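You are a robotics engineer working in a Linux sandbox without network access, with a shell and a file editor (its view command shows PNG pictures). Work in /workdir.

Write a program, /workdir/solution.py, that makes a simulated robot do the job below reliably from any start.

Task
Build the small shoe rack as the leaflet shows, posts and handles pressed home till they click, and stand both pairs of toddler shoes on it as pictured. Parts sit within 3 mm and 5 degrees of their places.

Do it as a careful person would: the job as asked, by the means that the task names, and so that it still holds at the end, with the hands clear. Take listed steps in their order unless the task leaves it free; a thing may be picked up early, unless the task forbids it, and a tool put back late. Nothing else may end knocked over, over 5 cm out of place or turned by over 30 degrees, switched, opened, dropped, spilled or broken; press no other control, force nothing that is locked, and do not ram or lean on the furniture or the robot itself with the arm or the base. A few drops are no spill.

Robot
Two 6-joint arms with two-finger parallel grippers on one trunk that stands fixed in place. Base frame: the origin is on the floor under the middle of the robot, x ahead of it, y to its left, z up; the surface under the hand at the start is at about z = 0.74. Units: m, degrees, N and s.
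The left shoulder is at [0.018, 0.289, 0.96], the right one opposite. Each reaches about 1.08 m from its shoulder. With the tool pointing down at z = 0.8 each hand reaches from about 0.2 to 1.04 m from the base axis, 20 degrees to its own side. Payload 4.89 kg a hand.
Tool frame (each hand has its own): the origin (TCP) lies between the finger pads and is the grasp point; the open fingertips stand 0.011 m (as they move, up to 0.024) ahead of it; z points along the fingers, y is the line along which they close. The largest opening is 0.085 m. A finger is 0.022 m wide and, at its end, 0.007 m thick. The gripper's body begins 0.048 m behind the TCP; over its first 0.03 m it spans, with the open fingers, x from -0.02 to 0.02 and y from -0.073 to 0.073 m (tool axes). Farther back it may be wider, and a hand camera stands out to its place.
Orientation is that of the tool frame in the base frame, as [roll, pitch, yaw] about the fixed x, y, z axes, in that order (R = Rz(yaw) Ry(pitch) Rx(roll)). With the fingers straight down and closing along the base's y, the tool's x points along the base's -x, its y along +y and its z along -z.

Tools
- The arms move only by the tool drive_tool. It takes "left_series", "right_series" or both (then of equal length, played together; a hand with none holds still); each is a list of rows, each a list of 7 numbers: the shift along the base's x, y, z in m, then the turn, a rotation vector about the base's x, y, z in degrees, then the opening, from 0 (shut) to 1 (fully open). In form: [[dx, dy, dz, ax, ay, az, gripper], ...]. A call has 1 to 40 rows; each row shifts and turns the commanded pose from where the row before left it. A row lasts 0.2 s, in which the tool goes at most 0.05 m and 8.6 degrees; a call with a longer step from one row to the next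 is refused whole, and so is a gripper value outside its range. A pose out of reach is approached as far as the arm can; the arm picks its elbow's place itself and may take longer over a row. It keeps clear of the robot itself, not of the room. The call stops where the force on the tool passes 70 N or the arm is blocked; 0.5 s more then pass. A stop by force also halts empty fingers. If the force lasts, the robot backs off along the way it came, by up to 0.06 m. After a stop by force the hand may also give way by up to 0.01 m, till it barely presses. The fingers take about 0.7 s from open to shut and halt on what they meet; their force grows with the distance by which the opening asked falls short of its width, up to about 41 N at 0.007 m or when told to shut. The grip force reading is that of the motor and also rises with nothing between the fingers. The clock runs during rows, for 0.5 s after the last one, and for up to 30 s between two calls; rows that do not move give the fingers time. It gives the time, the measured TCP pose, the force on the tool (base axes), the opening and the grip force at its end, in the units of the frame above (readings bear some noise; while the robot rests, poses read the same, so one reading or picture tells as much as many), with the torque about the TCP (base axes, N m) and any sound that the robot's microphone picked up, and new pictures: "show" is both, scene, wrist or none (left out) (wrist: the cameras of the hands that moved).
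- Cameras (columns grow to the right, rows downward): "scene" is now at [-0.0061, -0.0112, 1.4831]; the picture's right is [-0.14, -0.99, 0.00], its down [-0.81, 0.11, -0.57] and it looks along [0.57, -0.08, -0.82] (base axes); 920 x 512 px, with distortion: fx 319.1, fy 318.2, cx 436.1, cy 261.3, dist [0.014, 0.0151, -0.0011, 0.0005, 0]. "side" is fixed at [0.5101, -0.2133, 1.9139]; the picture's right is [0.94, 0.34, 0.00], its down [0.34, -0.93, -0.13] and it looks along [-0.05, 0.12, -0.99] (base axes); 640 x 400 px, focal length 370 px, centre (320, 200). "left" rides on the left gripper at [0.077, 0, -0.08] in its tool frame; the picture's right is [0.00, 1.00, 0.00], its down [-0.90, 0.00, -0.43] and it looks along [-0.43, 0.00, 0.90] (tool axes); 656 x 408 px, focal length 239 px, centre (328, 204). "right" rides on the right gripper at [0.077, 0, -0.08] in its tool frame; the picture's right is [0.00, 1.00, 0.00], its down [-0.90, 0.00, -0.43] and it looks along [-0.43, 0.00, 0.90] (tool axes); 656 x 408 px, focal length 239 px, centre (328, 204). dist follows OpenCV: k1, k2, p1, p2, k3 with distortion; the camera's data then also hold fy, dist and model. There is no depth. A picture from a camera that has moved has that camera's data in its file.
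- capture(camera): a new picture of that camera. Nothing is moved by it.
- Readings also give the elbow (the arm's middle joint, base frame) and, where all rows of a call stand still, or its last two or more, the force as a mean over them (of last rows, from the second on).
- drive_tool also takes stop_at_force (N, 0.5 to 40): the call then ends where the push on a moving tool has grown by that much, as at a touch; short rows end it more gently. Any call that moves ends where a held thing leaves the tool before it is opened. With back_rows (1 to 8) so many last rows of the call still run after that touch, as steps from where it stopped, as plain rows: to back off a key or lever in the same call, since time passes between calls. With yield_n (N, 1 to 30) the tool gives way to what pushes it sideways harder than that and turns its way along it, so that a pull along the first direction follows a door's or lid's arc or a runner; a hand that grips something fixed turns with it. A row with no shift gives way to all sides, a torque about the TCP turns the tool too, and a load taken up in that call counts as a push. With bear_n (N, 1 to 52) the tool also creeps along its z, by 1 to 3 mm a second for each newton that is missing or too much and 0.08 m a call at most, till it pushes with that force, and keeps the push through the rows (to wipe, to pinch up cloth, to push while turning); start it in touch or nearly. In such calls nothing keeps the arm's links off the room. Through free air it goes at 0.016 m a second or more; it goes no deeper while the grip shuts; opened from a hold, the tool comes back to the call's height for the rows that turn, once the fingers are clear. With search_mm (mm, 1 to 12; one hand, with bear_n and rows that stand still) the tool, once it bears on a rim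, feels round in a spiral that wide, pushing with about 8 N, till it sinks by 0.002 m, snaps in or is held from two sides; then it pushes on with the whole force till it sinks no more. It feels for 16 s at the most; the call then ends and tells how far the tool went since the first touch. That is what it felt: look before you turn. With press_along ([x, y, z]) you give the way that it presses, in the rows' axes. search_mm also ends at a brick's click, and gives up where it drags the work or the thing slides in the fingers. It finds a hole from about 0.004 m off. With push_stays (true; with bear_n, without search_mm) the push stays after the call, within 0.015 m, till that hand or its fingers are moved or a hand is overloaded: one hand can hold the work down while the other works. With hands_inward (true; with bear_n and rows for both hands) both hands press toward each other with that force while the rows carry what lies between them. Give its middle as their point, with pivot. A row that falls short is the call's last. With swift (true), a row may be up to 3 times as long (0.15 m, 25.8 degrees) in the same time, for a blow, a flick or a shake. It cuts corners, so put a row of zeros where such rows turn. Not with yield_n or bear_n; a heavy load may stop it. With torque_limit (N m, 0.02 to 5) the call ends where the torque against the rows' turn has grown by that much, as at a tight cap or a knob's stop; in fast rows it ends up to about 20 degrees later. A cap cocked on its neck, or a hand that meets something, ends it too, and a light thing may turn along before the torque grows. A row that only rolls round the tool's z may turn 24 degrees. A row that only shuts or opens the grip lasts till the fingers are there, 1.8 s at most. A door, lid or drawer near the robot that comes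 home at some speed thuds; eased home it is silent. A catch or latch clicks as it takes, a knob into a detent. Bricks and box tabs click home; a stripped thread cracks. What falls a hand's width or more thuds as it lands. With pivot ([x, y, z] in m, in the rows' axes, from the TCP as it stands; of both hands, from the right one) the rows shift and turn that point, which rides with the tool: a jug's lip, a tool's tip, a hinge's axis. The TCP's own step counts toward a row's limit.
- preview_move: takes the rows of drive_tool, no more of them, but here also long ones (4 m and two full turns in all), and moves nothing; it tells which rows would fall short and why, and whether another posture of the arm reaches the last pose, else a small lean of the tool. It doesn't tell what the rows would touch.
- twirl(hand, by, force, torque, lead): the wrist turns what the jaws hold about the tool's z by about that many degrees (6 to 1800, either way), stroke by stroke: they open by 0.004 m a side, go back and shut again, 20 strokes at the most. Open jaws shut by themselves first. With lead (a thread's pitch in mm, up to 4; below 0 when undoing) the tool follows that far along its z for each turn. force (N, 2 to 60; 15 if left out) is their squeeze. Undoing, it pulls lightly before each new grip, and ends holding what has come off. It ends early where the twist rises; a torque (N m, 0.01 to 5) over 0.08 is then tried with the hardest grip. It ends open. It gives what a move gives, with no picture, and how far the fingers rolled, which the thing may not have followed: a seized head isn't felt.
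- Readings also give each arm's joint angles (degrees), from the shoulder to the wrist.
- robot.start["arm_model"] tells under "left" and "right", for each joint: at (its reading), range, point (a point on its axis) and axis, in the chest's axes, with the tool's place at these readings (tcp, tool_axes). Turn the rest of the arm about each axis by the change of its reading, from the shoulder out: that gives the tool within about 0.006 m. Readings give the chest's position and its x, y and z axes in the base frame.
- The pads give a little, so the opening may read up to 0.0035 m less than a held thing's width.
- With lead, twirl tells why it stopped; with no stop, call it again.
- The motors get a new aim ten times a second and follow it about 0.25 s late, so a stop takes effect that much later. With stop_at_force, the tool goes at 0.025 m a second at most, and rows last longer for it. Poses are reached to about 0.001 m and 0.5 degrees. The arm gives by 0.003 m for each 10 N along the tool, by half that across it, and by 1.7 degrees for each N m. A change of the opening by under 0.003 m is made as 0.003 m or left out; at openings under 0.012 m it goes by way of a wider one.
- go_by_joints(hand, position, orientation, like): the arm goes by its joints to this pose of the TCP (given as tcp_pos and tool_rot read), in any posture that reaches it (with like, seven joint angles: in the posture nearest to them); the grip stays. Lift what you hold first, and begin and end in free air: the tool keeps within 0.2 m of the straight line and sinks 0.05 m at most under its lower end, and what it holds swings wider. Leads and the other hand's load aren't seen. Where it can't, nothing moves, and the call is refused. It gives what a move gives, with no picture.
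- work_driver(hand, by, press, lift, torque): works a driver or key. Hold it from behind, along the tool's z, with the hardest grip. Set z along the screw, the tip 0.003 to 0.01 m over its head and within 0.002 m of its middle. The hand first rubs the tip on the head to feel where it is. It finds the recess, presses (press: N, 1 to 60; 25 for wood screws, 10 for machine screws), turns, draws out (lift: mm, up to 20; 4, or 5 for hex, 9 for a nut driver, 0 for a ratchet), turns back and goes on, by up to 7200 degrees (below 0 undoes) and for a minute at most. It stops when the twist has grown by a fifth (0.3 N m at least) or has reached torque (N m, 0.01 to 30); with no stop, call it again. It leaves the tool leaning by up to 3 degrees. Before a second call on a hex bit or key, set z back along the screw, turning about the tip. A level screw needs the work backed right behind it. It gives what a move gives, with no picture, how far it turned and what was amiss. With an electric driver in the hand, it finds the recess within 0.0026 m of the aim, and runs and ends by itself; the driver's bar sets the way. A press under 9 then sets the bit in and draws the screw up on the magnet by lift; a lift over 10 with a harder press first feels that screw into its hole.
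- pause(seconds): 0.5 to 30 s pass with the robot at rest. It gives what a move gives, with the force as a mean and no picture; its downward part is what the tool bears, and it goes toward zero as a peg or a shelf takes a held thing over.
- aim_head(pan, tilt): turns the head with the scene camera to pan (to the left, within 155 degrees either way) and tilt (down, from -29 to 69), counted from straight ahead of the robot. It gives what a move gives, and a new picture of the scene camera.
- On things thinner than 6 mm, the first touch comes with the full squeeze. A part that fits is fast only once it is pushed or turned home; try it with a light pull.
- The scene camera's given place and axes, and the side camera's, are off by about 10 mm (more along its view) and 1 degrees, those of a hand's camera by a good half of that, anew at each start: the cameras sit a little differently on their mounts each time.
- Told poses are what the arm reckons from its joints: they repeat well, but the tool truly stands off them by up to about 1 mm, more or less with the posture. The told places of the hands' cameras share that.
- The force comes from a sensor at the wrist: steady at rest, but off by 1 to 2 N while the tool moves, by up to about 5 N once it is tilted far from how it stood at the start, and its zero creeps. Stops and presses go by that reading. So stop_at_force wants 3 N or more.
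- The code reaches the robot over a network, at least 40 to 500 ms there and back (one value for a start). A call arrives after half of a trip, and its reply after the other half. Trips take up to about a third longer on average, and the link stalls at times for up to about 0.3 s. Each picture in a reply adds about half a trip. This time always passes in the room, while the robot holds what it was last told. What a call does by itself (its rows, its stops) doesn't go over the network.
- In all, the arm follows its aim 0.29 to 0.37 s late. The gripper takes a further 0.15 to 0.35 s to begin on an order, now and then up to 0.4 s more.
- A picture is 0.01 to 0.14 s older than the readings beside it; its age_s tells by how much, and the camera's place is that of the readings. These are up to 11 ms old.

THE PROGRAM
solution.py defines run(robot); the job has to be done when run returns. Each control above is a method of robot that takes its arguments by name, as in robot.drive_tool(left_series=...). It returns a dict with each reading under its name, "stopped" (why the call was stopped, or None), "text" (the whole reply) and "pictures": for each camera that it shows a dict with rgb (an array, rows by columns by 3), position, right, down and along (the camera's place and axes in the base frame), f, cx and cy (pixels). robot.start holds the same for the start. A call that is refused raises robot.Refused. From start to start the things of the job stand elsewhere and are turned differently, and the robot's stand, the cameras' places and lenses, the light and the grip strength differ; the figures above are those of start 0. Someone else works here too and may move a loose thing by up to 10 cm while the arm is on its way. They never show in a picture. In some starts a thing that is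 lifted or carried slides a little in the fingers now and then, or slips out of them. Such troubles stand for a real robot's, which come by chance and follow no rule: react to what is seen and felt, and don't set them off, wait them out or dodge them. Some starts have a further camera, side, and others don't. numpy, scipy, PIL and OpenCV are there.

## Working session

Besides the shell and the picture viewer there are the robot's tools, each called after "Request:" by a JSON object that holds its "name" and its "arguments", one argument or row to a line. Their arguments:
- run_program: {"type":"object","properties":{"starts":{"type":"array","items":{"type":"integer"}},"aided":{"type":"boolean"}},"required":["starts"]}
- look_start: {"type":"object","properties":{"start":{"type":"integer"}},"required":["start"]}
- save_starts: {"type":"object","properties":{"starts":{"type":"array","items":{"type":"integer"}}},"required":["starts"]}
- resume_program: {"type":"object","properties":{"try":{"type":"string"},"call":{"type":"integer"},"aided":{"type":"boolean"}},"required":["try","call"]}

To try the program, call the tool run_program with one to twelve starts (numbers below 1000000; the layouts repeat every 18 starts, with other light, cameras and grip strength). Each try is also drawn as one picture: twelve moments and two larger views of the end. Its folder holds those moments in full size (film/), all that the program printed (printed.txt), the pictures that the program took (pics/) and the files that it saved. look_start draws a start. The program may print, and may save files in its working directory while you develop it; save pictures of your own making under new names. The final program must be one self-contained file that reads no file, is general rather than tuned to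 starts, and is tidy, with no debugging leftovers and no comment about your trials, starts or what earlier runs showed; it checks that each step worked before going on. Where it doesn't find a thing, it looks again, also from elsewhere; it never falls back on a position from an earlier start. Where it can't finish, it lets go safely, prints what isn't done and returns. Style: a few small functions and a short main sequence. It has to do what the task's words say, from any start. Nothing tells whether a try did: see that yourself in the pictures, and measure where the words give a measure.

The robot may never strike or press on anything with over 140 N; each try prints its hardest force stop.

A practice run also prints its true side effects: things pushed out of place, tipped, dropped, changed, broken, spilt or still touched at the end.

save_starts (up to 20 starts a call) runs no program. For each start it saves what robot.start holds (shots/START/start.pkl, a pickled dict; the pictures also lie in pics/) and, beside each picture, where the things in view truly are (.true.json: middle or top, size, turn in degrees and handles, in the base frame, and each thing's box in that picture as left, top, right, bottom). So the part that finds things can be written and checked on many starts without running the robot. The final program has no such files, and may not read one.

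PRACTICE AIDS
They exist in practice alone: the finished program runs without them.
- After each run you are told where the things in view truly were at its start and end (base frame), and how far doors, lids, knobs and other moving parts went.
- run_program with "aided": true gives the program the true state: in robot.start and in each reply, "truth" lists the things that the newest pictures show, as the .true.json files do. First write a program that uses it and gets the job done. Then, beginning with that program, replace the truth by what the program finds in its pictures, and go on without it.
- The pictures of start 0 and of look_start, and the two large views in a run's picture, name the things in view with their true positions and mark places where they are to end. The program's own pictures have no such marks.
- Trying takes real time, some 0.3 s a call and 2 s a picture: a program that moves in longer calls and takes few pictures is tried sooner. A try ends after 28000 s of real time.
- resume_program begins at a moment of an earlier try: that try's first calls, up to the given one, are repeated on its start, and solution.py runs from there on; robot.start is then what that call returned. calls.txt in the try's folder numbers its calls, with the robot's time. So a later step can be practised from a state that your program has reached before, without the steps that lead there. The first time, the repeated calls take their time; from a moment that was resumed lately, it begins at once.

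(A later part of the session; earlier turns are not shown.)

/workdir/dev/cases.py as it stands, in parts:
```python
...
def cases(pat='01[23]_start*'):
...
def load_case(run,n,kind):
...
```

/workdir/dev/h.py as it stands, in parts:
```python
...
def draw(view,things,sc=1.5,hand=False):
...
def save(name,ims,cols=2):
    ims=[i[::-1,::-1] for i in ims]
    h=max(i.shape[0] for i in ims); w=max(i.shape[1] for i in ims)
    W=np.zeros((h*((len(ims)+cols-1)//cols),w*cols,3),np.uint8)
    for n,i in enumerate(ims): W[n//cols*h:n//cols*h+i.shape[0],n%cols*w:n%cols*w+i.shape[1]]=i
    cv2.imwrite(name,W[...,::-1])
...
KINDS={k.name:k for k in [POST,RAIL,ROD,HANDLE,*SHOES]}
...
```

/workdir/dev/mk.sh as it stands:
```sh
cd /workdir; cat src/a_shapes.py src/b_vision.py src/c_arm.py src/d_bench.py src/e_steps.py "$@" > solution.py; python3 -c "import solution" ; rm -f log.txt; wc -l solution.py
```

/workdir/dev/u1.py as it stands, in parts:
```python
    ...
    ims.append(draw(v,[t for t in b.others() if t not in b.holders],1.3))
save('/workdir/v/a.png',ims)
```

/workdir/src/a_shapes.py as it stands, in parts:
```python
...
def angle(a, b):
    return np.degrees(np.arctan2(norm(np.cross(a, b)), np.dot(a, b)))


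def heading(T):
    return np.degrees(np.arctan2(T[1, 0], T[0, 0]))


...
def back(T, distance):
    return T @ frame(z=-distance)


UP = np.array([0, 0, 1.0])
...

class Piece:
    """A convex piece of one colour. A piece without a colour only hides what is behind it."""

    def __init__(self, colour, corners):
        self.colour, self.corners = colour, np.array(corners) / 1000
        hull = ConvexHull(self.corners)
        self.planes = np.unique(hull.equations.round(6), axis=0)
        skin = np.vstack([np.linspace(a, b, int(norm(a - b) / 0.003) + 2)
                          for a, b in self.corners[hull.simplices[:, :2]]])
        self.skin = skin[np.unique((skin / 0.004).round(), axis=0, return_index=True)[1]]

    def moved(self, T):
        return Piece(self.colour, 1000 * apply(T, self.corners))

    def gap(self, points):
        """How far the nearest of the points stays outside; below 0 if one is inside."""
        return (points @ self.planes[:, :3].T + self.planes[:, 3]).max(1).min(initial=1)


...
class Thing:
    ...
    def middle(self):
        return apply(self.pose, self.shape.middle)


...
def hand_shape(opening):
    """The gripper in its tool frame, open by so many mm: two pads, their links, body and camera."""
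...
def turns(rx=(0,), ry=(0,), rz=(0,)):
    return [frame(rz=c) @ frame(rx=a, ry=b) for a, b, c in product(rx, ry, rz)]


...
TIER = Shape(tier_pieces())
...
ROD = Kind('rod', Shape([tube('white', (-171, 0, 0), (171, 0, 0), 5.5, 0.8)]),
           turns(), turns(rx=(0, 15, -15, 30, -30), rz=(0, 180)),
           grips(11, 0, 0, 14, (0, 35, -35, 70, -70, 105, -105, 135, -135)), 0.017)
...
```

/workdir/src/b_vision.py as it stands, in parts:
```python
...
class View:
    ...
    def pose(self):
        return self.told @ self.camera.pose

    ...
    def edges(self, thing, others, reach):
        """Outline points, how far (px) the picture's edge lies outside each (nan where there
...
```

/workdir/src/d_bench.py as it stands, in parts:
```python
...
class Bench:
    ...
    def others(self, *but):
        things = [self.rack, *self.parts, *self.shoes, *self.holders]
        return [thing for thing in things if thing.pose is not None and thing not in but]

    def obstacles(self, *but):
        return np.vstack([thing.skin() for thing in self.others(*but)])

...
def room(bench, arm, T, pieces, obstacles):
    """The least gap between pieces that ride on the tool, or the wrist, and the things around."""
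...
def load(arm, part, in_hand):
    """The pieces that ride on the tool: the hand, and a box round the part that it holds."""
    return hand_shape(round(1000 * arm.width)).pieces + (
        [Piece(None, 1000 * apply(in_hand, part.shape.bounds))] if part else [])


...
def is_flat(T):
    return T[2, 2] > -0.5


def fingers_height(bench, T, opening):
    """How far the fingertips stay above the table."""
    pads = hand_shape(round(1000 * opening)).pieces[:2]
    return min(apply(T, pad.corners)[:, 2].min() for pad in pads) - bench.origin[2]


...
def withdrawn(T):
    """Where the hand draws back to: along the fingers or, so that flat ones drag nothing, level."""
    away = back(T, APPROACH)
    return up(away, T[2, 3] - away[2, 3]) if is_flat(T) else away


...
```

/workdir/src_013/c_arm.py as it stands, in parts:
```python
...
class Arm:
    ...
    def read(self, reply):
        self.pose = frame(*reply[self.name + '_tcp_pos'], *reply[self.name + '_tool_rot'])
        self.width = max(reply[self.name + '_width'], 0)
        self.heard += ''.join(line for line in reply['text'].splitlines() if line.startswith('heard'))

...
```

```bash
cd /workdir; cat src/b_vision.py; cat dev/h.py dev/cases.py dev/bench_plan.py dev/log.py dev/stress.py
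```

```text
# ---------------------------------------------------------------- pictures

class Camera:
    """What is learnt about a hand's camera: how it sits on its mount, and its colour balance."""

    def __init__(self):
        self.pose, self.grey = np.eye(4), None


class View:
    """One picture of a hand's camera."""

    def __init__(self, picture, camera, hand):
        self.camera, self.hand = camera, hand
        self.told = frame(*picture['position'])
        self.told[:3, :3] = Rotation.from_matrix(
            np.c_[picture['right'], picture['down'], picture['along']]).as_matrix()
        self.lens = np.array([[picture['f'], 0, picture['cx'] - 0.5],
                              [0, picture['f'], picture['cy'] - 0.5], [0, 0, 1]])
        self.rgb = picture['rgb'].astype(np.float32)
        self.size = self.rgb.shape[1::-1]
        if camera.grey is None:
            camera.grey = mat_colour(self.rgb)
        r, g, b = (self.rgb / camera.grey).transpose(2, 0, 1)
        self.tint = dict(blue=b - r, white=np.minimum(r, b), pink=(r + b) / 2 - g, teal=g - r)
        total, least = (r + g + b) / 3 + 0.1, np.minimum(np.minimum(r, g), b)
        ground = cv2.medianBlur(np.clip(100 * least, 90, 160).astype(np.uint8), 71) / np.float32(100)
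        self.likeness = {colour: np.clip(value, -1, 1) for colour, value in dict(
            blue=np.minimum(b - r - 0.35 * total, 2 * (b - 1.15 * g)) / total * 6,
            white=np.minimum(least / ground - 1.22, 3 * (least / total - 0.72)) * 5,
            pink=np.minimum(r - g - 0.15 * total, 2 * (b - g)) / total * 10,
            teal=np.minimum(g - r - 0.3 * total, 2 * (1.2 * g - b)) / total * 6,
            wood=np.minimum(r - b - 0.3 * total, 3 * (g - b)) / total * 8).items()}
        for colour in ('pink', 'teal'):
            self.likeness[colour] = cv2.morphologyEx(
                cv2.medianBlur(self.likeness[colour], 3), cv2.MORPH_CLOSE, np.ones((19, 19)))

    @property
    def pose(self):
        return self.told @ self.camera.pose

    def project(self, points):
        """The pixels and the depths of points."""
        q = apply(inv(self.pose), points)
        return (q @ self.lens.T)[:, :2] / np.maximum(q[:, 2:], 1e-3), q[:, 2]

    def cast(self, things, pixels):
        """The depth and the colour of what the models put at these pixels."""
        rays = np.c_[pixels, np.ones(len(pixels))] @ inv(self.lens).T @ self.pose[:3, :3].T
        depth, colour = np.full(len(rays), np.inf), np.full(len(rays), '', object)

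        def within(corners):
            spots = self.project(apply(thing.pose, corners))[0]
            return np.flatnonzero(((pixels >= spots.min(0)) & (pixels <= spots.max(0))).all(1))

        for thing in [self.hand, *things]:
            eye, ways = apply(inv(thing.pose), self.pose[:3, 3]), rays @ thing.pose[:3, :3]
            for piece in thing.shape.pieces if len(within(thing.shape.bounds)) else []:
                i = within(piece.corners)
                slope = ways[i] @ piece.planes[:, :3].T + 1e-12
                reach = -(piece.planes[:, :3] @ eye + piece.planes[:, 3]) / slope
                entry = np.where(slope < 0, reach, 0).max(1)
                hit = (entry > 0) & (entry < np.minimum(np.where(slope > 0, reach, np.inf).min(1), depth[i]))
                depth[i[hit]], colour[i[hit]] = entry[hit], piece.colour
        return depth, colour

    def clues(self, things):
        """For each colour, the pixels' votes for a further thing of that colour, and their weights.
        Where a known thing is, only a colour that it doesn't have can count."""
        covered = {colour: np.zeros(self.size[::-1], np.uint8) for colour in [None, *self.likeness]}
        for thing in [self.hand, *things]:
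            for piece in thing.shape.pieces:
                spots, depth = self.project(apply(thing.pose, piece.corners))
                if depth.min() > 0.001:
                    cv2.fillConvexPoly(covered[piece.colour], cv2.convexHull(spots.round().astype(np.int32)), 1)
        free, clues = cv2.dilate(sum(covered.values()), np.ones((3, 3))) == 0, {}
        for colour, likeness in self.likeness.items():
            weight = free | (likeness > 0) & (cv2.dilate(covered[colour] + covered[None], np.ones((7, 7))) == 0)
            clues[colour] = np.dstack([likeness * weight, weight])
        return clues

    def flatten(self, image, grid, size):
        """An image of this view, laid onto the plane whose cells `grid` takes to the base frame."""
        to_pixels = self.lens @ (inv(self.pose) @ grid)[:3, [0, 1, 3]]
        return cv2.warpPerspective(image, to_pixels, size, flags=cv2.INTER_LINEAR | cv2.WARP_INVERSE_MAP)

    def outline(self, thing, others, step=4):
        """Visible points on the border of each colour of a thing, with their outward normals."""
        points, normals, colours = [np.zeros((0, 3))], [np.zeros((0, 2))], []
        for piece in thing.shape.pieces:
            corners = apply(thing.pose, piece.corners)
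            spots, depth = self.project(corners)
            if piece.colour and depth.min() > 0.01:
                a = cv2.convexHull(spots.astype(np.float32), returnPoints=False)[:, 0]
                b = np.roll(a, -1)
                sides = spots[b] - spots[a]
                way = np.r_[0, np.cumsum(norm(sides, axis=1))]
                e, f = np.divmod(np.interp(np.arange(step / 2, way[-1], step), way, range(len(way))), 1)
                e = e.astype(int)
                f = (f * depth[a[e]] / (f * depth[a[e]] + (1 - f) * depth[b[e]]))[:, None]
                points.append(corners[a[e]] * (1 - f) + corners[b[e]] * f)
                normals.append(sides[e, ::-1] * (1, -1) / np.diff(way)[e, None])
                colours += [piece.colour] * len(e)
        points, normals, colours = np.vstack(points), np.vstack(normals), np.array(colours, object)
        pixels, depth = self.project(points)
        probes = np.vstack([pixels + offset * normals for offset in (-1, 0.3, 3)])
        there, hue = (a.reshape(3, -1) for a in self.cast([thing, *others], probes))
        seen = (hue[0] == colours) & (hue[1:] != colours).all(0) & np.not_equal(hue[2], None)
        seen &= (there[1] > depth) & (there[2] > depth - 0.003)
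        seen &= ((pixels > 4) & (pixels < np.subtract(self.size, 5))).all(1)
        return points[seen], normals[seen], colours[seen]

    def edges(self, thing, others, reach):
        """Outline points, how far (px) the picture's edge lies outside each (nan where there
        is none within reach), and how that changes per metre that the point moves.
        Undersides are left out, for they fade into their shadows."""
        points, normals, colours = self.outline(thing, others)
        pixels, depth = self.project(points)
        offsets = np.arange(-reach - 2, reach + 2.1, 0.5)
        profile = np.zeros((len(points), len(offsets)))
        for colour, aside in product(set(colours), (-1, 0, 1)):
            i = colours == colour
            line = (pixels + aside * normals[:, ::-1] * (-1, 1))[i, None] + offsets[:, None] * normals[i, None]
            profile[i] += cv2.remap(self.tint[colour], line.astype(np.float32), None, cv2.INTER_LINEAR,
                                    borderMode=cv2.BORDER_REPLICATE) / 3
        fall, offsets = profile[:, :-4] - profile[:, 4:], offsets[3:-3]
        a, b, c = fall[:, :-2], fall[:, 1:-1], fall[:, 2:]
        peaks = np.where((b >= a) & (b >= c) & (b > 0.09), b * np.exp(-0.5 * (offsets / reach) ** 2), 0)
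        best = np.arange(len(points)), peaks.argmax(1)
        miss = offsets[best[1]] + (0.25 * (a - c) / np.minimum(a - 2 * b + c, -1e-6))[best]
        miss[peaks[best] == 0] = np.nan
        slant = ((pixels - self.lens[:2, 2]) * normals).sum(1)
        pulls = np.c_[normals * self.lens[0, 0], -slant] / depth[:, None] @ self.pose[:3, :3].T
        lit = pulls[:, 2] > (-0.6 if thing.shape.soft else -0.15) * norm(pulls, axis=1)
        return points[lit], miss[lit], pulls[lit]


def mat_colour(rgb):
    """The commonest dull colour in a picture of the whole work."""
    pixels = cv2.blur(rgb, (5, 5))[:rgb.shape[0] // 2].reshape(-1, 3)
    pixels = pixels[np.ptp(pixels, axis=1) < 0.35 * pixels.max(1)]
    colour = np.median(pixels, axis=0)
    for _ in range(10):
        colour = pixels[norm(pixels - colour, axis=1) < 0.25 * norm(colour)].mean(0)
    return colour


def leverage(about, points, pulls):
    """Pixels gained per mm and per degree of a small move in the frame `about`."""
    points, pulls = apply(inv(about), points), pulls @ about[:3, :3]
    return np.c_[pulls / 1000, np.radians(np.cross(points, pulls))]


def adjust(rows, misses, play, drift, reach):
    """A robust least squares step, with each unknown held near its first value within its play."""
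    found = ~np.isnan(misses)
    rows, misses, step = rows[found], misses[found], np.zeros(len(play))
    hold = 1 / np.square(play)
    for scale in (reach / 2, reach / 4, reach / 5, reach / 5):
        weighted = rows.T / (1 + ((misses - rows @ step) / scale) ** 2) / 4
        step = np.linalg.solve(weighted @ rows + np.diag(hold), weighted @ misses - hold * drift)
    return step


def refine(views, thing, others, play, reaches=(6, 4, 2.5), about=None):
    """Moves a thing's model onto the edges in the pictures. `play` says how far (mm, degrees)
    it is likely to be off along and about the axes of the frame `about`."""
    about = frame(*thing.middle()) if about is None else about
    drift = np.zeros(6)
    for reach in reaches:
        points, misses, pulls = map(np.concatenate, zip(*(view.edges(thing, others, reach) for view in views)))
        step = adjust(leverage(about, points, pulls), misses, play, drift, reach)
        moved = about @ twist(step[:3] / 1000, step[3:])
        thing.pose, about, drift = moved @ inv(about) @ thing.pose, moved, drift + step


def support(views, thing, others, tolerance=None):
    """The share of a thing's outline that lies on an edge; each picture may be a little off as a whole."""
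    left = []
    for view in views:
        _, misses, pulls = view.edges(thing, others, 3)
        rows = pulls @ view.pose[:3, :2] / 1000
        left += list(misses - rows @ adjust(rows, misses, (1, 1), 0, 4))
    return np.sum(np.abs(left) < (tolerance or (1.9 if thing.shape.soft else 1.5))) / (len(left) + 5)


def clash(thing, others):
    """How deep a thing reaches into the others."""
    return -min([0] + [piece.gap(skin) for other in others for skin in [apply(inv(other.pose), thing.skin())]
                       for piece in other.shape.pieces])


def settle(views, thing, others):
    """Fits a thing as it rests or, where that is clearly better, tilted; gives its support."""
    if thing.shape.soft:
        refine(views, thing, others, (10, 10, 2, 4, 4, 10), (10, 8, 6, 4, 3, 2.5))
    else:
        refine(views, thing, others, (10, 10, 0.05, 0.05, 0.05, 10))
    score, tilted = support(views, thing, others), Thing(thing.shape, thing.pose)
    if thing.kind and 0.3 < score < 0.9:
        refine(views, tilted, others, (10, 10, 6, 8, 8, 10), (8, 6, 4, 3, 2.5))
        better = support(views, tilted, others)
        if better > score + 0.08 and clash(tilted, others) < clash(thing, others) + 0.001:
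            thing.pose, score = tilted.pose, better
    return score


def calibrate(views, tier):
    """Finds how the cameras sit on the hands, and the tier, from many views of the tier."""
    cameras = list({id(view.camera): view.camera for view in views}.values())
    play = np.r_[20, 20, 10, 0.01, 0.01, 3, np.tile([6, 6, 6, 0.7, 0.7, 0.7], len(cameras))]
    drift, ends = np.zeros(len(play)), Shape([piece for piece in TIER.pieces if piece.colour == 'blue'])
    for reach in (14, 12, 9, 6, 4, 3, 2.5):
        tier.shape, rows, misses = ends if reach > 5 else TIER, [], []
        for view in views:
            points, miss, pulls = view.edges(tier, [], reach)
            own = -leverage(view.pose, points, pulls)
            rows.append(np.hstack([leverage(tier.pose, points, pulls)]
                                  + [own * (camera is view.camera) for camera in cameras]))
            misses.append(miss)
        step = adjust(np.vstack(rows), np.concatenate(misses), play, drift, reach)
        drift += step
        for item, part in zip([tier, *cameras], step.reshape(-1, 6)):
            item.pose = item.pose @ twist(part[:3] / 1000, part[3:])


CELL, RIM = 0.004, 50


def guesses(clues, shape, rests, corner, size):
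    """The few poses at which the shape's marks get the most votes from the views' clues.
    It is tried in each rest and heading on a level grid of `size` cells that begins at `corner`."""
    colours, marks = zip(*shape.marks)

    @cache
    def layer(colour, level):
        grid = frame(*corner + CELL * np.array([-RIM, -RIM, level])) @ np.diag([CELL, CELL, 1, 1])
        votes = sum(view.flatten(clue[colour], grid, np.add(size, 2 * RIM)) for view, clue in clues.items())
        return (votes[..., 0] - 0.15) / (votes[..., 1] + 0.5)

    def peaks(pose):
        pose[:2, 3] -= apply(pose, shape.middle)[:2]
        cells = (apply(pose, marks) / CELL).round().astype(int) + (RIM, RIM, 0)
        scores = sum(layer(colour, k)[j:j + size[1], i:i + size[0]] for colour, (i, j, k) in zip(colours, cells))
        for _ in range(4):
            _, score, _, cell = cv2.minMaxLoc(scores)
            cv2.circle(scores, cell, 8, -len(marks), -1)
            yield score / len(marks), frame(*corner + CELL * np.r_[cell, 0]) @ pose

    found = []
    for rest in rests:
        steps = int(np.ptp(apply(rest, marks)[:, :2], axis=0).max() / 0.024) * 10 + 1
        tried = [peak for yaw in np.linspace(0, 360, steps, endpoint=False) for peak in peaks(frame(rz=yaw) @ rest)]
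        for _ in range(5):
            found += sorted(tried, key=lambda guess: -guess[0])[:1]
            tried = [guess for guess in tried if misfit(guess[1], found[-1][1], shape) > 0.025]
    found.sort(key=lambda guess: -guess[0])
    return [pose for score, pose in found[:12 + len(rests) // 2] if score > max(found[0][0] - 0.35, -0.2)]


def misfit(a, b, shape):
    """How far a corner of the shape's bounds moves, at the most, between two poses."""
    return norm(apply(a, shape.bounds) - apply(b, shape.bounds), axis=1).max()


def lying(shape, turn, level):
    """The pose of a shape that is turned so and rests on this level."""
    return up(turn, level - apply(turn, shape.skin)[:, 2].min())


def filling(clues, thing):
    """The mean vote, from -1 to 1, for those of a thing's marks that it doesn't hide itself."""
    colours, marks = zip(*thing.shape.marks)
    votes = np.array([-0.15, 0.5]) * len(marks)
    for view, clue in clues.items():
        pixels = view.project(apply(thing.pose, marks))[0].round().astype(int)
        for (u, v), colour, shown in zip(pixels, colours, view.cast([thing], pixels)[1]):
            if colour == shown and 0 <= u < view.size[0] and 0 <= v < view.size[1]:
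                votes += clue[colour][v, u]
    return votes[0] / votes[1]
import sys,pickle,time,glob,os
for f in sorted(glob.glob('/workdir/src/[a-z]_*.py')): exec(compile(open(f).read(),f,'exec'))
np.set_printoptions(precision=2,suppress=True,linewidth=200)
STARTS=(0,4,5,6,7,9,11,12,13,14,15,17)
def loadv(f,cams):
    d=pickle.load(open(f,'rb')); h=d['hand']; st=d['state']
    v=View(d['pic'],cams[h],Thing(hand_shape(round(1000*st[h+'_width'])),frame(*st[h+'_tcp_pos'],*st[h+'_tool_rot'])))
    v.truth=d['truth']; return v
def draw(view,things,sc=1.5,hand=False):
    im=cv2.resize(np.clip(view.rgb*(2.5 if hand else 1),0,255).astype(np.uint8),None,fx=sc,fy=sc,interpolation=cv2.INTER_CUBIC)
    for t in things:
        P,miss,_=view.edges(t,[o for o in things if o is not t],2.5)
        for a,m in zip((view.project(P)[0]+.5)*sc-.5,miss): cv2.circle(im,tuple(np.round(a*16).astype(int).tolist()),14,(0,255,0) if abs(m)<1.5 else (255,0,0),-1,cv2.LINE_AA,4)
    if hand:
        for p in view.hand.shape.pieces:
            q=view.project(apply(view.hand.pose,p.corners))[0]
            cv2.polylines(im,[cv2.convexHull(np.clip(q*sc,-5000,5000).astype(np.int32))],True,(255,255,0),1)
    return im
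def save(name,ims,cols=2):
    ims=[i[::-1,::-1] for i in ims]
    h=max(i.shape[0] for i in ims); w=max(i.shape[1] for i in ims)
    W=np.zeros((h*((len(ims)+cols-1)//cols),w*cols,3),np.uint8)
    for n,i in enumerate(ims): W[n//cols*h:n//cols*h+i.shape[0],n%cols*w:n%cols*w+i.shape[1]]=i
    cv2.imwrite(name,W[...,::-1])
cal=pickle.load(open('/workdir/v/cal.pkl','rb'))
def cams_of(s):
    c={}
    for k,(p,g) in cal[s][0].items(): c[k]=Camera(); c[k].pose=p; c[k].grey=g
    return c

KINDS={k.name:k for k in [POST,RAIL,ROD,HANDLE,*SHOES]}
def lv(run,n):
    """load a logged view with its bench"""
    import types
    d=pickle.load(open(f'/workdir/runs/{run}/v{n:03}.pkl','rb'))
    cam=Camera(); cam.pose,cam.grey=d['cam']
    v=View({**d['pic'],'rgb':cv2.imdecode(d['pic']['rgb'],1)},cam,Thing(hand_shape(round(1000*d['width'])),d['pose'])); v.truth=d['truth']; v.d=d
    b=Bench.__new__(Bench); b.origin,b.wall=d['origin'],d['wall']; b.area=d.get('area') or (d['origin'] is not None and (d['origin'][:2]+(-.26,-.43),d['origin'][:2]+(.075,.43)))
    b.rack=Thing(Shape(TIER.pieces+[p.moved(pl) for k,pl in d['built'] for p in KINDS[k].shape.pieces]),d['rack'])
    b.parts=[Thing(KINDS[k].shape,p,KINDS[k]) for k,p in d['parts']]
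    b.shoes=[Thing(KINDS[k].shape,p,KINDS[k]) for k,p in d.get('shoes',[])]; b.failed=[]
    b.holders=[Thing(RING if r else STANDS,p) for r,p in d['holders']]
    return v,b

def with_arms(run,v,b):
    import types,re
    st=pickle.load(open('/workdir/shots/0/start.pkl','rb')); r=types.SimpleNamespace(start=st)
    b.arms=[Arm(r,'left'),Arm(r,'right')]; b.arm=b.arms[v.d['hand']=='right']; return b
def desc(b,part,m):
    if not m: return None
    d=lambda T: (lambda c: f'l{norm(c[3:6]):.0f}y{c[6]:.0f}')(m.arm.coordinates(T))
    return m.arm.name,m.number,round(float(m.cost),1),d(part.pose@m.take),d((m.rest if m.goal is None else m.goal)@m.grip),'PUSH' if not m.width else round(1000*(m.opening-m.width)),None if m.rest is None else (((m.rest[:3,3]-b.origin)*1000).round(),round(heading(m.rest)),m.goal is not None and round(angle(m.goal[:3,2],UP)))
plan=lambda b,p,g: direct_move(b,p,p.pose,g) or detour(b,p,p.pose,g) or longer_detour(b,p,p.pose,g) or push_free(b,p,p.pose,g)
import re,glob,os
def cases(pat='01[23]_start*'):
    out=[]
    for d in sorted(glob.glob('/workdir/runs/'+pat)):
        if not os.path.exists(d+'/log.txt'): continue
        kind=None; pend=False; tag=''
        for l in open(d+'/log.txt'):
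            m=re.search(r'MOVE (.*?) (left|right) \d',l)
            if m: kind=m.group(1)
            if 'DROP row' in l or ('MISHAP' in l and 'left the tool' in l): pend=True; tag=re.search(r'row (\d+)',l).group(1)
            m=re.search(r'survey (\d+)',l)
            if m and pend: out.append((os.path.basename(d),int(m.group(1)),kind,tag)); pend=False
    return out
def load_case(run,n,kind):
    vs=[lv(run,i) for i in range(n-5,n+1)]; b=vs[-1][1]; views=[v for v,_ in vs]; with_arms(run,views[-1],b)
    sus=max((p for p in b.parts if p.kind.name==kind and p.pose is not None),key=lambda p:p.middle()[2])
    key={'post':'rack post','rod':'shelf rod'}.get(kind,kind.replace(' shoe',''))
    tr={tuple(x['centre']):x for v in views for x in v.truth if key in x['name']}
    known=[p.middle() for p in b.parts if p.kind.name==kind and p is not sus and p.pose is not None]+[apply(b.rack.pose@pl,KINDS[k].shape.middle) for k,pl in views[-1].d['built'] if k==kind]
    t=max(tr.values(),key=lambda x:min([norm(k-x['centre']) for k in known],default=1)) if tr else None
    return views,b,sus,t
exec(open('/workdir/dev/h.py').read()); exec(open('/workdir/dev/cases.py').read())
cs=cases(sys.argv[3] if len(sys.argv)>3 else '01[23]_start*'); k=int(sys.argv[1]); cs=[c for c in cs if re.search(sys.argv[2],f'{c[0]} {c[1]} {c[2]}')]
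for c in cs[k::2]:
    f=f'/workdir/v/found_{c[0]}_{c[1]}.pkl'
    if not os.path.exists(f): continue
    views,b,sus,t=load_case(*c[:3]); sus.pose=pickle.load(open(f,'rb'))
    done=[(k_,pl) for k_,pl in views[-1].d['built']]; place=[pl for k_,pl in PLACES if k_ is sus.kind and not any(n==k_.name and np.allclose(pl,q) for n,q in done)][0]
    for flip in ((0,180) if sus.kind is POST and abs(sus.pose[2,0])<.5 else (0,)):
        sus.pose=sus.pose@frame(rz=flip); t0=time.time(); m=plan(b,sus,b.rack.pose@place); d=desc(b,sus,m)
        if not m or m.rest is not None or m.cost>3: print(c[0][2:].replace('_start','_'),c[1],c[2][-7:],((sus.middle()-b.origin)*1000).round(),f'{time.time()-t0:.0f}s',str(d).replace('array','').replace('  ',' '),flush=True)


# ---- development logging only
import pickle as _pk, time as _time, traceback as _tb
_LOG=open('log.txt','w',buffering=1); _S=dict(n=0,calls=0,t=0,truth={},bench=None)
def _log(*a): _LOG.write(f"[{_S['calls']} t{_S['t']:.0f}] "+' '.join(str(x) for x in a)+'\n')
np.set_printoptions(precision=1,suppress=True,linewidth=200)
_read=Arm.read
def _r(self,reply):
    _read(self,reply); _S['t']=reply['time_s']; _S['calls']+=1; self.force=reply[self.name+'_ft_force']
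    ex=[l for l in reply['text'].splitlines() if not l.startswith(('left_','right_','chest','head','time_s','stop')) and 'joints allow' not in l]
    if reply['stopped'] and 'as much as was asked' not in reply['stopped']: ex.append(reply['stopped'][:150])
    if ex: _log('   !',ex)
Arm.read=_r
def _look(self):
    r=self.robot.capture(camera=self.name); _S['calls']+=1; _S['n']+=1; _S['truth']=r.get('truth') or []
    v=View(r['pictures'][self.name],self.camera,Thing(hand_shape(round(1000*self.width)),self.pose)); v.n=_S['n']
    b=_S['bench']
    _pk.dump(dict(pic={**r['pictures'][self.name],'rgb':cv2.imencode('.png',r['pictures'][self.name]['rgb'])[1]},truth=_S['truth'],hand=self.name,pose=self.pose,width=self.width,cam=(self.camera.pose,self.camera.grey),
        rack=b.rack.pose,built=_S.setdefault('built',[]),parts=[(p.kind.name,p.pose) for p in b.parts],shoes=[(p.kind.name,p.pose) for p in b.shoes],holders=[(h.shape is RING,h.pose) for h in b.holders],origin=b.origin,wall=b.wall,area=b.area),open(f"v{_S['n']:03}.pkl",'wb'))
    return v
Arm.look=_look
def _err(t):
    key={'post':'rack post','rod':'shelf rod'}.get(t.kind.name,t.kind.name.replace(' shoe','')) if t.kind else 'bottom tier'
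    m=t.middle() if t.kind else apply(t.pose,TIER.middle)
    c=[x for x in _S['truth'] if key in x['name']]
    if not c: return ''
    x=min(c,key=lambda x:norm(m-x['centre'])); return f"err {(m-x['centre'])*1000} {wrap(2*(heading(t.pose)-x['yaw']+(90 if not t.kind or t.kind is RAIL else 0)))/2:.1f} tilt {angle(t.pose[:3,0 if t.kind is POST else 2],UP):.0f}/{x['tilt']}"
def _wrap(name,after):
    f=globals()[name]
    def g(*a,**k):
        try: r=f(*a,**k)
        except (Mishap,Failure) as e:
            if name in('bring','choose'): _log('MISHAP',e)
            raise
        after(r,*a,**k); return r
    globals()[name]=g
_settle=settle
def settle(v,t,o): _S['score']=_settle(v,t,o); return _S['score']
_wrap('confirm',lambda r,b,v,t: len(v)<3 and _log('  confirm',t.kind.name if t.kind else 'rack',[x.n for x in v],r,f"{_S['score']:.2f}",_err(t)))
_wrap('search',lambda r,b,v,l,st,least: _log('  search',l[0].kind.name,len(st),[(r.kind.name,(r.middle()-b.origin)*1000,round(heading(r.pose)),round(angle(r.pose[:3,2],UP)),_err(r)) for r in l if r.pose is not None]))
def _d(arm,T): c=arm.coordinates(T); return f'l{norm(c[3:6]):.0f}y{c[6]:.0f}'
_wrap('survey',lambda r,*a,**k: _log('  survey',_S['n'],'lost',[p.kind.name for p in _S['bench'].parts if p.pose is None]))
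_wrap('bring',lambda *a: 0)
_wrap('choose',lambda r,b,k,g: _log('MOVE',k.name,r[1].arm.name,f'{r[1].cost:.1f}',(r[0].middle()-b.origin)*1000,_d(r[1].arm,r[0].pose@r[1].take),_d(r[1].arm,r[1].goal@r[1].grip) if r[1].width else 'PUSH','' if r[1].rest is None else ('via',(r[1].rest[:3,3]-b.origin)*1000)))
_wrap('pick_up',lambda r,b,p,m: _log('  picked',f'w{m.arm.width*1000:.1f}',(inv(m.arm.pose)@p.pose)[:3,3]*1000-inv(m.grip)[:3,3]*1000))
_sih=see_in_hand
def see_in_hand(b,v,p):
    a=inv(v.hand.pose)@p.pose; m=apply(a,p.shape.middle); _sih(b,v,p); c=inv(v.hand.pose)@p.pose
    _log('  inhand',v.n,(apply(c,p.shape.middle)-m)*1000,turn_of(c@inv(a)),f'{support([v],p,b.others(p)):.2f}',_err(p))
_wrap('lower',lambda r,a,p,g,f: _log('  lower',f,f'gap {r*1000:.1f}',a.force))
_wrap('seat',lambda r,a,p,g: _log('  seat',r,a.heard,a.force))
_wrap('press_home',lambda r,b,p: _log('  press',r))
_wrap('in_place',lambda r,b,p,pl,lim: _log('  in_place',r,min(((inv(b.rack.pose@pl@t)@p.pose)[:3,3]*1000 for t in p.kind.twins),key=norm),min((turn_of(inv(b.rack.pose@pl@t)@p.pose) for t in p.kind.twins),key=norm)))
_wrap('calibrate',lambda r,v,t: _log('calibrated',t.pose[:3,3]*1000,[np.r_[a.camera.pose[:3,3]*1000,turn_of(a.camera.pose)] for a in _S['bench'].arms],support(v,t,[]).round(2),_err(t)))
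_wrap('find_wall',lambda r,b,v: _log('wall',round(b.wall-b.origin[1],3)))
_bi=Bench.tick_off
def _b(self,part,place): _bi(self,part,place); part.kind.shoe or _S['built'].append((part.kind.name,place))
Bench.tick_off=_b
_init=Bench.__init__
def _i(self,robot): _init(self,robot); _S['bench']=self; _S['calls']=0
Bench.__init__=_i
_run=run
def run(robot):
    try: _run(robot)
    except Exception: _log(_tb.format_exc()); raise
    _log('END cpu',round(_time.process_time()))


# ---- practice stress test: lets parts fall on purpose
_P={'post':.3,'end rail':.7,'rod':.35,'handle':.7}
_pu=pick_up
def pick_up(b,p,m):
    _pu(b,p,m)
    if 'rng' not in _S: _S['rng']=np.random.default_rng(int(abs(b.rack.pose[:3,3]).sum()*1e7)); _S['dropped']=set()
    if id(p) not in _S['dropped']:
        _S['dropped'].add(id(p))
        if _S['rng'].random()<_P.get(p.kind.name,.8): _S['drop']=int(_S['rng'].choice([3,4,4,5,6,7,9,12,15]))
_dr=Arm.drive
def _drv(self,rows,**o):
    k=_S.pop('drop',None)
    if k is None: return _dr(self,rows,**o)
    r=np.c_[rows,np.zeros(len(rows))][:k]; r[-2:,6]=(self.width+.012)/.085
    self.read(self.robot.drive_tool(**{self.name+'_series':r.tolist()})); self.opening=r[-1,6]*.085
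    _log('DROP row',k,(self.pose[:3,3]-_S['bench'].origin)*1000); raise Mishap('dropped on purpose')
Arm.drive=_drv
_ch=choose
def choose(b,k,g):
    try: return _ch(b,k,g)
    except Mishap:
        _S['stuck']=_S.get('stuck',0)+1
        if _S['stuck']>=2: raise Failure('stuck')
        raise
def work_through(bench,todo):
    while todo:
        _S['stuck']=0; k=todo[0][0]
        try: fit(bench,*todo[0]); _log('DONE',k.name)
        except Failure as e:
            _log('FAILED',k.name,e,'view',_S['n'])
            if k in (POST,RAIL): raise
            lost=[p for p in bench.parts if p.kind is k][:1] if k.shoe else []
            for p in lost: bench.parts.remove(p); bench.holders+=[Thing(RING,p.pose)]*(p.pose is not None)
        todo.pop(0)
def check_shoes(b): return []
```

```bash
cd /workdir; cat > /tmp/t1.py <<'E'
exec(open('/workdir/dev/h.py').read()); exec(open('/workdir/dev/cases.py').read())
ims=[]
for run,n,kind in (('013_start26',59,'rod'),('013_start30',80,'post'),('013_start22',23,'post')):
    views,b,sus,t=load_case(run,n,kind); sus.pose=pickle.load(open(f'/workdir/v/found_{run}_{n}.pkl','rb'))
    print(run,n,(sus.middle()-b.origin)*1000,heading(sus.pose),t and (np.array(t['centre'])-b.origin)*1000,t and (t['yaw'],t['tilt']),[k for k,_ in views[-1].d['built']], heading(b.rack.pose),(b.rack.pose[:3,3]-b.origin)*1000)
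    v=max(views,key=lambda v:len(v.edges(sus,b.others(sus),3)[0]))
    ims.append(draw(v,[sus],1.2))
save('/workdir/v/a.png',ims,2)
E
OMP_NUM_THREADS=1 python3 /tmp/t1.py
```

```text
013_start26 59 [ -33.01 -219.31    5.18] 2.698683814776454 [ -31.62 -218.28    4.11] (3.0, 0) ['post', 'post', 'post', 'post', 'end rail', 'end rail'] -0.35908107069971923 [-1.2   0.31  0.  ]
013_start30 80 [-105.3  -156.02   13.86] -47.723232942061166 [-105.29 -155.5    10.73] (39.0, 95) ['post', 'post', 'post'] -0.40922517798970004 [ 1.59 -0.07 -0.03]
013_start22 23 [  7.81 190.15   8.04] -178.03122062080817 [  6.58 191.73   6.36] (92.0, 90) [] -0.1959463290514318 [ 0.06 -0.42 -0.01]
```

View /workdir/v/a.png

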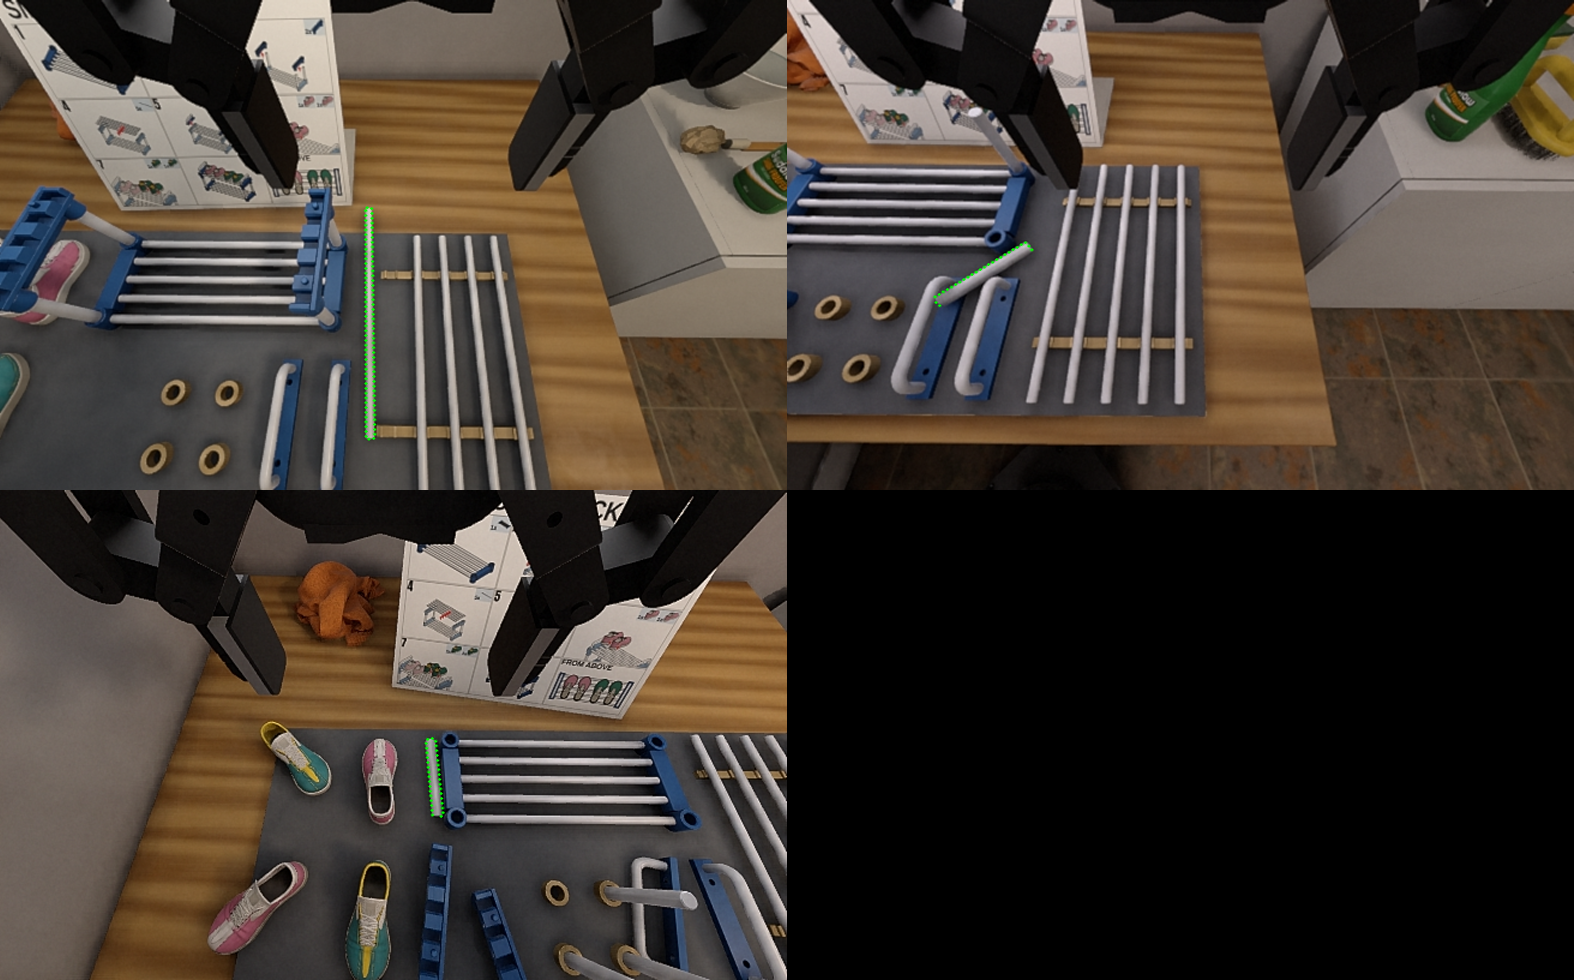

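```bash
cd /workdir; python3 - <<'E'
import re
p='src/a_shapes.py'; s=open(p).read()
s=s.replace("""        skin = np.vstack([np.linspace(a, b, int(norm(a - b) / 0.003) + 2)
                          for a, b in self.corners[hull.simplices[:, :2]]])
""","""        skin = np.vstack([dotted(a, point, 0.003) for a, b, c in self.corners[hull.simplices]
                          for point in dotted(b, c, max(0.008, norm(b - c) / 8))])
""")
s=s.replace("""class Piece:
""","""def dotted(a, b, spacing):
    return np.linspace(a, b, int(norm(a - b) / spacing) + 2)


class Piece:
""")
open(p,'w').write(s)
E
cat > /tmp/t1.py <<'E'
import time; t0=time.time()
exec(open('/workdir/dev/h.py').read()); exec(open('/workdir/dev/cases.py').read())
print('load',time.time()-t0,[(k.name,len(k.shape.skin)) for k in KINDS.values()],len(TIER.skin))
for run,n,kind in (('013_start26',59,'rod'),('013_start30',80,'post'),('013_start22',23,'post')):
    views,b,sus,t=load_case(run,n,kind); sus.pose=pickle.load(open(f'/workdir/v/found_{run}_{n}.pkl','rb'))
    obs=b.obstacles(sus); print(run,len(obs)); k=sus.kind; out=[]
    for num,(grip,width) in enumerate(k.grips):
      if num%2: continue
      best=[]
      for twin in (turns(rx=(0,10,-10,15,-15,20,-20)) if k is ROD else k.twins):
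        T=sus.pose@twin@grip; op=width+k.spare*.4
        if is_flat(T): continue
        sunk=-fingers_height(b,T,width); T=back(T,max(sunk,0)/-T[2,2])
        g=min(room(b,b.arms[1],P,hand_shape(round(1000*op)).pieces,obs) for P in (T,withdrawn(T)))
        best.append((round(g*1000,1),round(sunk*1000,1),round(angle(-UP,T[:3,2])),round(T[2,1],2)))
      print(num,round(grip[0,3]*1000),sorted(best)[::-1][:3])
E
OMP_NUM_THREADS=1 python3 /tmp/t1.py | sed 's/np.float64//g'
```

```text
load 0.6026754379272461 [('post', 518), ('end rail', 1769), ('rod', 698), ('handle', 1276), ('left pink shoe', 4013), ('right pink shoe', 4013), ('left teal shoe', 3869), ('right teal shoe', 3869)] 6249
013_start26 35344
0 0 [((3.4), (7.3), 13, (0.23)), ((3.1), (8.1), 18, (0.32)), ((-1.0), (6.4), 8, (0.15))]
2 35 [((-3.6), (7.2), 13, (0.23)), ((-3.8), (8.1), 18, (0.32)), ((-4.0), (6.3), 8, (0.15))]
4 -35 [((3.1), (8.2), 18, (0.32)), ((2.8), (7.3), 13, (0.23)), ((-5.7), (6.4), 8, (0.15))]
6 70 [((3.1), (8.0), 18, (0.32)), ((-0.4), (7.2), 13, (0.23)), ((-5.1), (6.3), 8, (0.15))]
8 -70 [((3.7), (6.5), 8, (0.15)), ((3.4), (7.4), 13, (0.23)), ((3.1), (8.2), 18, (0.32))]
10 105 [((3.1), (7.9), 18, (0.32)), ((-2.4), (7.1), 13, (0.23)), ((-6.1), (6.2), 8, (0.15))]
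12 -105 [((3.7), (6.5), 8, (0.15)), ((3.4), (7.4), 13, (0.23)), ((3.1), (8.3), 18, (0.32))]
14 135 [((3.7), (6.2), 8, (0.15)), ((3.4), (7.1), 13, (0.23)), ((3.1), (7.9), 18, (0.32))]
16 -135 [((3.7), (6.6), 8, (0.15)), ((3.4), (7.5), 13, (0.23)), ((3.1), (8.3), 18, (0.32))]
013_start30 35185
0 56 []
2 45 [((-9.2), (17.7), 56, (-0.5)), ((-12.3), (13.5), 49, (0.0)), ((-13.6), (17.7), 56, (0.5))]
4 45 [((1.0), (19.5), 45, (-0.5)), ((-4.3), (15.5), 34, (0.0)), ((-14.9), (19.5), 45, (0.5))]
6 45 []
8 -52 [((-5.1), (-8.0), 26, (0.0)), ((-5.2), (-1.9), 38, (-0.5)), ((-5.8), (-1.8), 38, (0.5))]
10 -54 [((-5.7), (-0.8), 45, (0.5)), ((-6.9), (-6.8), 36, (0.0)), ((-8.1), (-0.8), 45, (-0.5))]
12 0 [((2.3), (15.0), 30, (0.5)), ((-2.9), (10.8), 4, (0.0)), ((-7.6), (11.9), 60, (-0.86))]
14 25 [((-0.6), (17.0), 30, (-0.5)), ((-5.5), (12.7), 4, (0.0)), ((-6.0), (17.0), 30, (0.5))]
16 -25 [((-3.7), (8.8), 4, (0.0)), ((-4.0), (13.1), 30, (0.5)), ((-11.4), (9.9), 60, (-0.86))]
18 50 [((-1.6), (18.9), 30, (-0.5)), ((-5.3), (14.7), 4, (0.0)), ((-5.8), (18.9), 30, (0.5))]
20 -50 [((-5.2), (11.1), 30, (-0.5)), ((-5.2), (6.9), 4, (0.0)), ((-5.3), (11.1), 30, (0.5))]
013_start22 35243
0 56 []
2 45 [((-16.3), (20.8), 52, (-0.5)), ((-18.4), (16.6), 45, (-0.0)), ((-44.3), (20.8), 52, (0.5))]
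4 45 [((-3.5), (22.1), 41, (-0.5)), ((-4.6), (18.1), 30, (-0.0)), ((-34.6), (22.1), 41, (0.5))]
6 45 [((-53.3), (13.4), 60, (-0.0))]
8 -52 [((-0.9), (7.8), 41, (-0.5)), ((-3.8), (7.8), 41, (0.5)), ((-5.0), (1.6), 30, (-0.0))]
10 -54 [((-0.8), (8.8), 48, (-0.5)), ((-4.1), (2.7), 40, (-0.0)), ((-5.2), (8.8), 48, (0.5))]
12 0 [((-4.7), (20.1), 30, (0.5)), ((-5.0), (15.8), 0, (-0.0)), ((-10.7), (20.1), 30, (-0.5))]
14 25 [((-5.2), (15.8), 0, (-0.0)), ((-5.6), (20.1), 30, (0.5)), ((-10.2), (16.9), 60, (0.87))]
16 -25 [((-2.8), (20.1), 30, (-0.5)), ((-4.3), (15.8), 0, (-0.0)), ((-5.2), (20.1), 30, (0.5))]
18 50 [((-4.5), (15.8), 0, (-0.0)), ((-5.7), (20.1), 30, (0.5)), ((-10.3), (20.1), 30, (-0.5))]
20 -50 [((-1.2), (20.1), 30, (-0.5)), ((-4.4), (15.8), 0, (-0.0)), ((-5.2), (20.1), 30, (0.5))]
```

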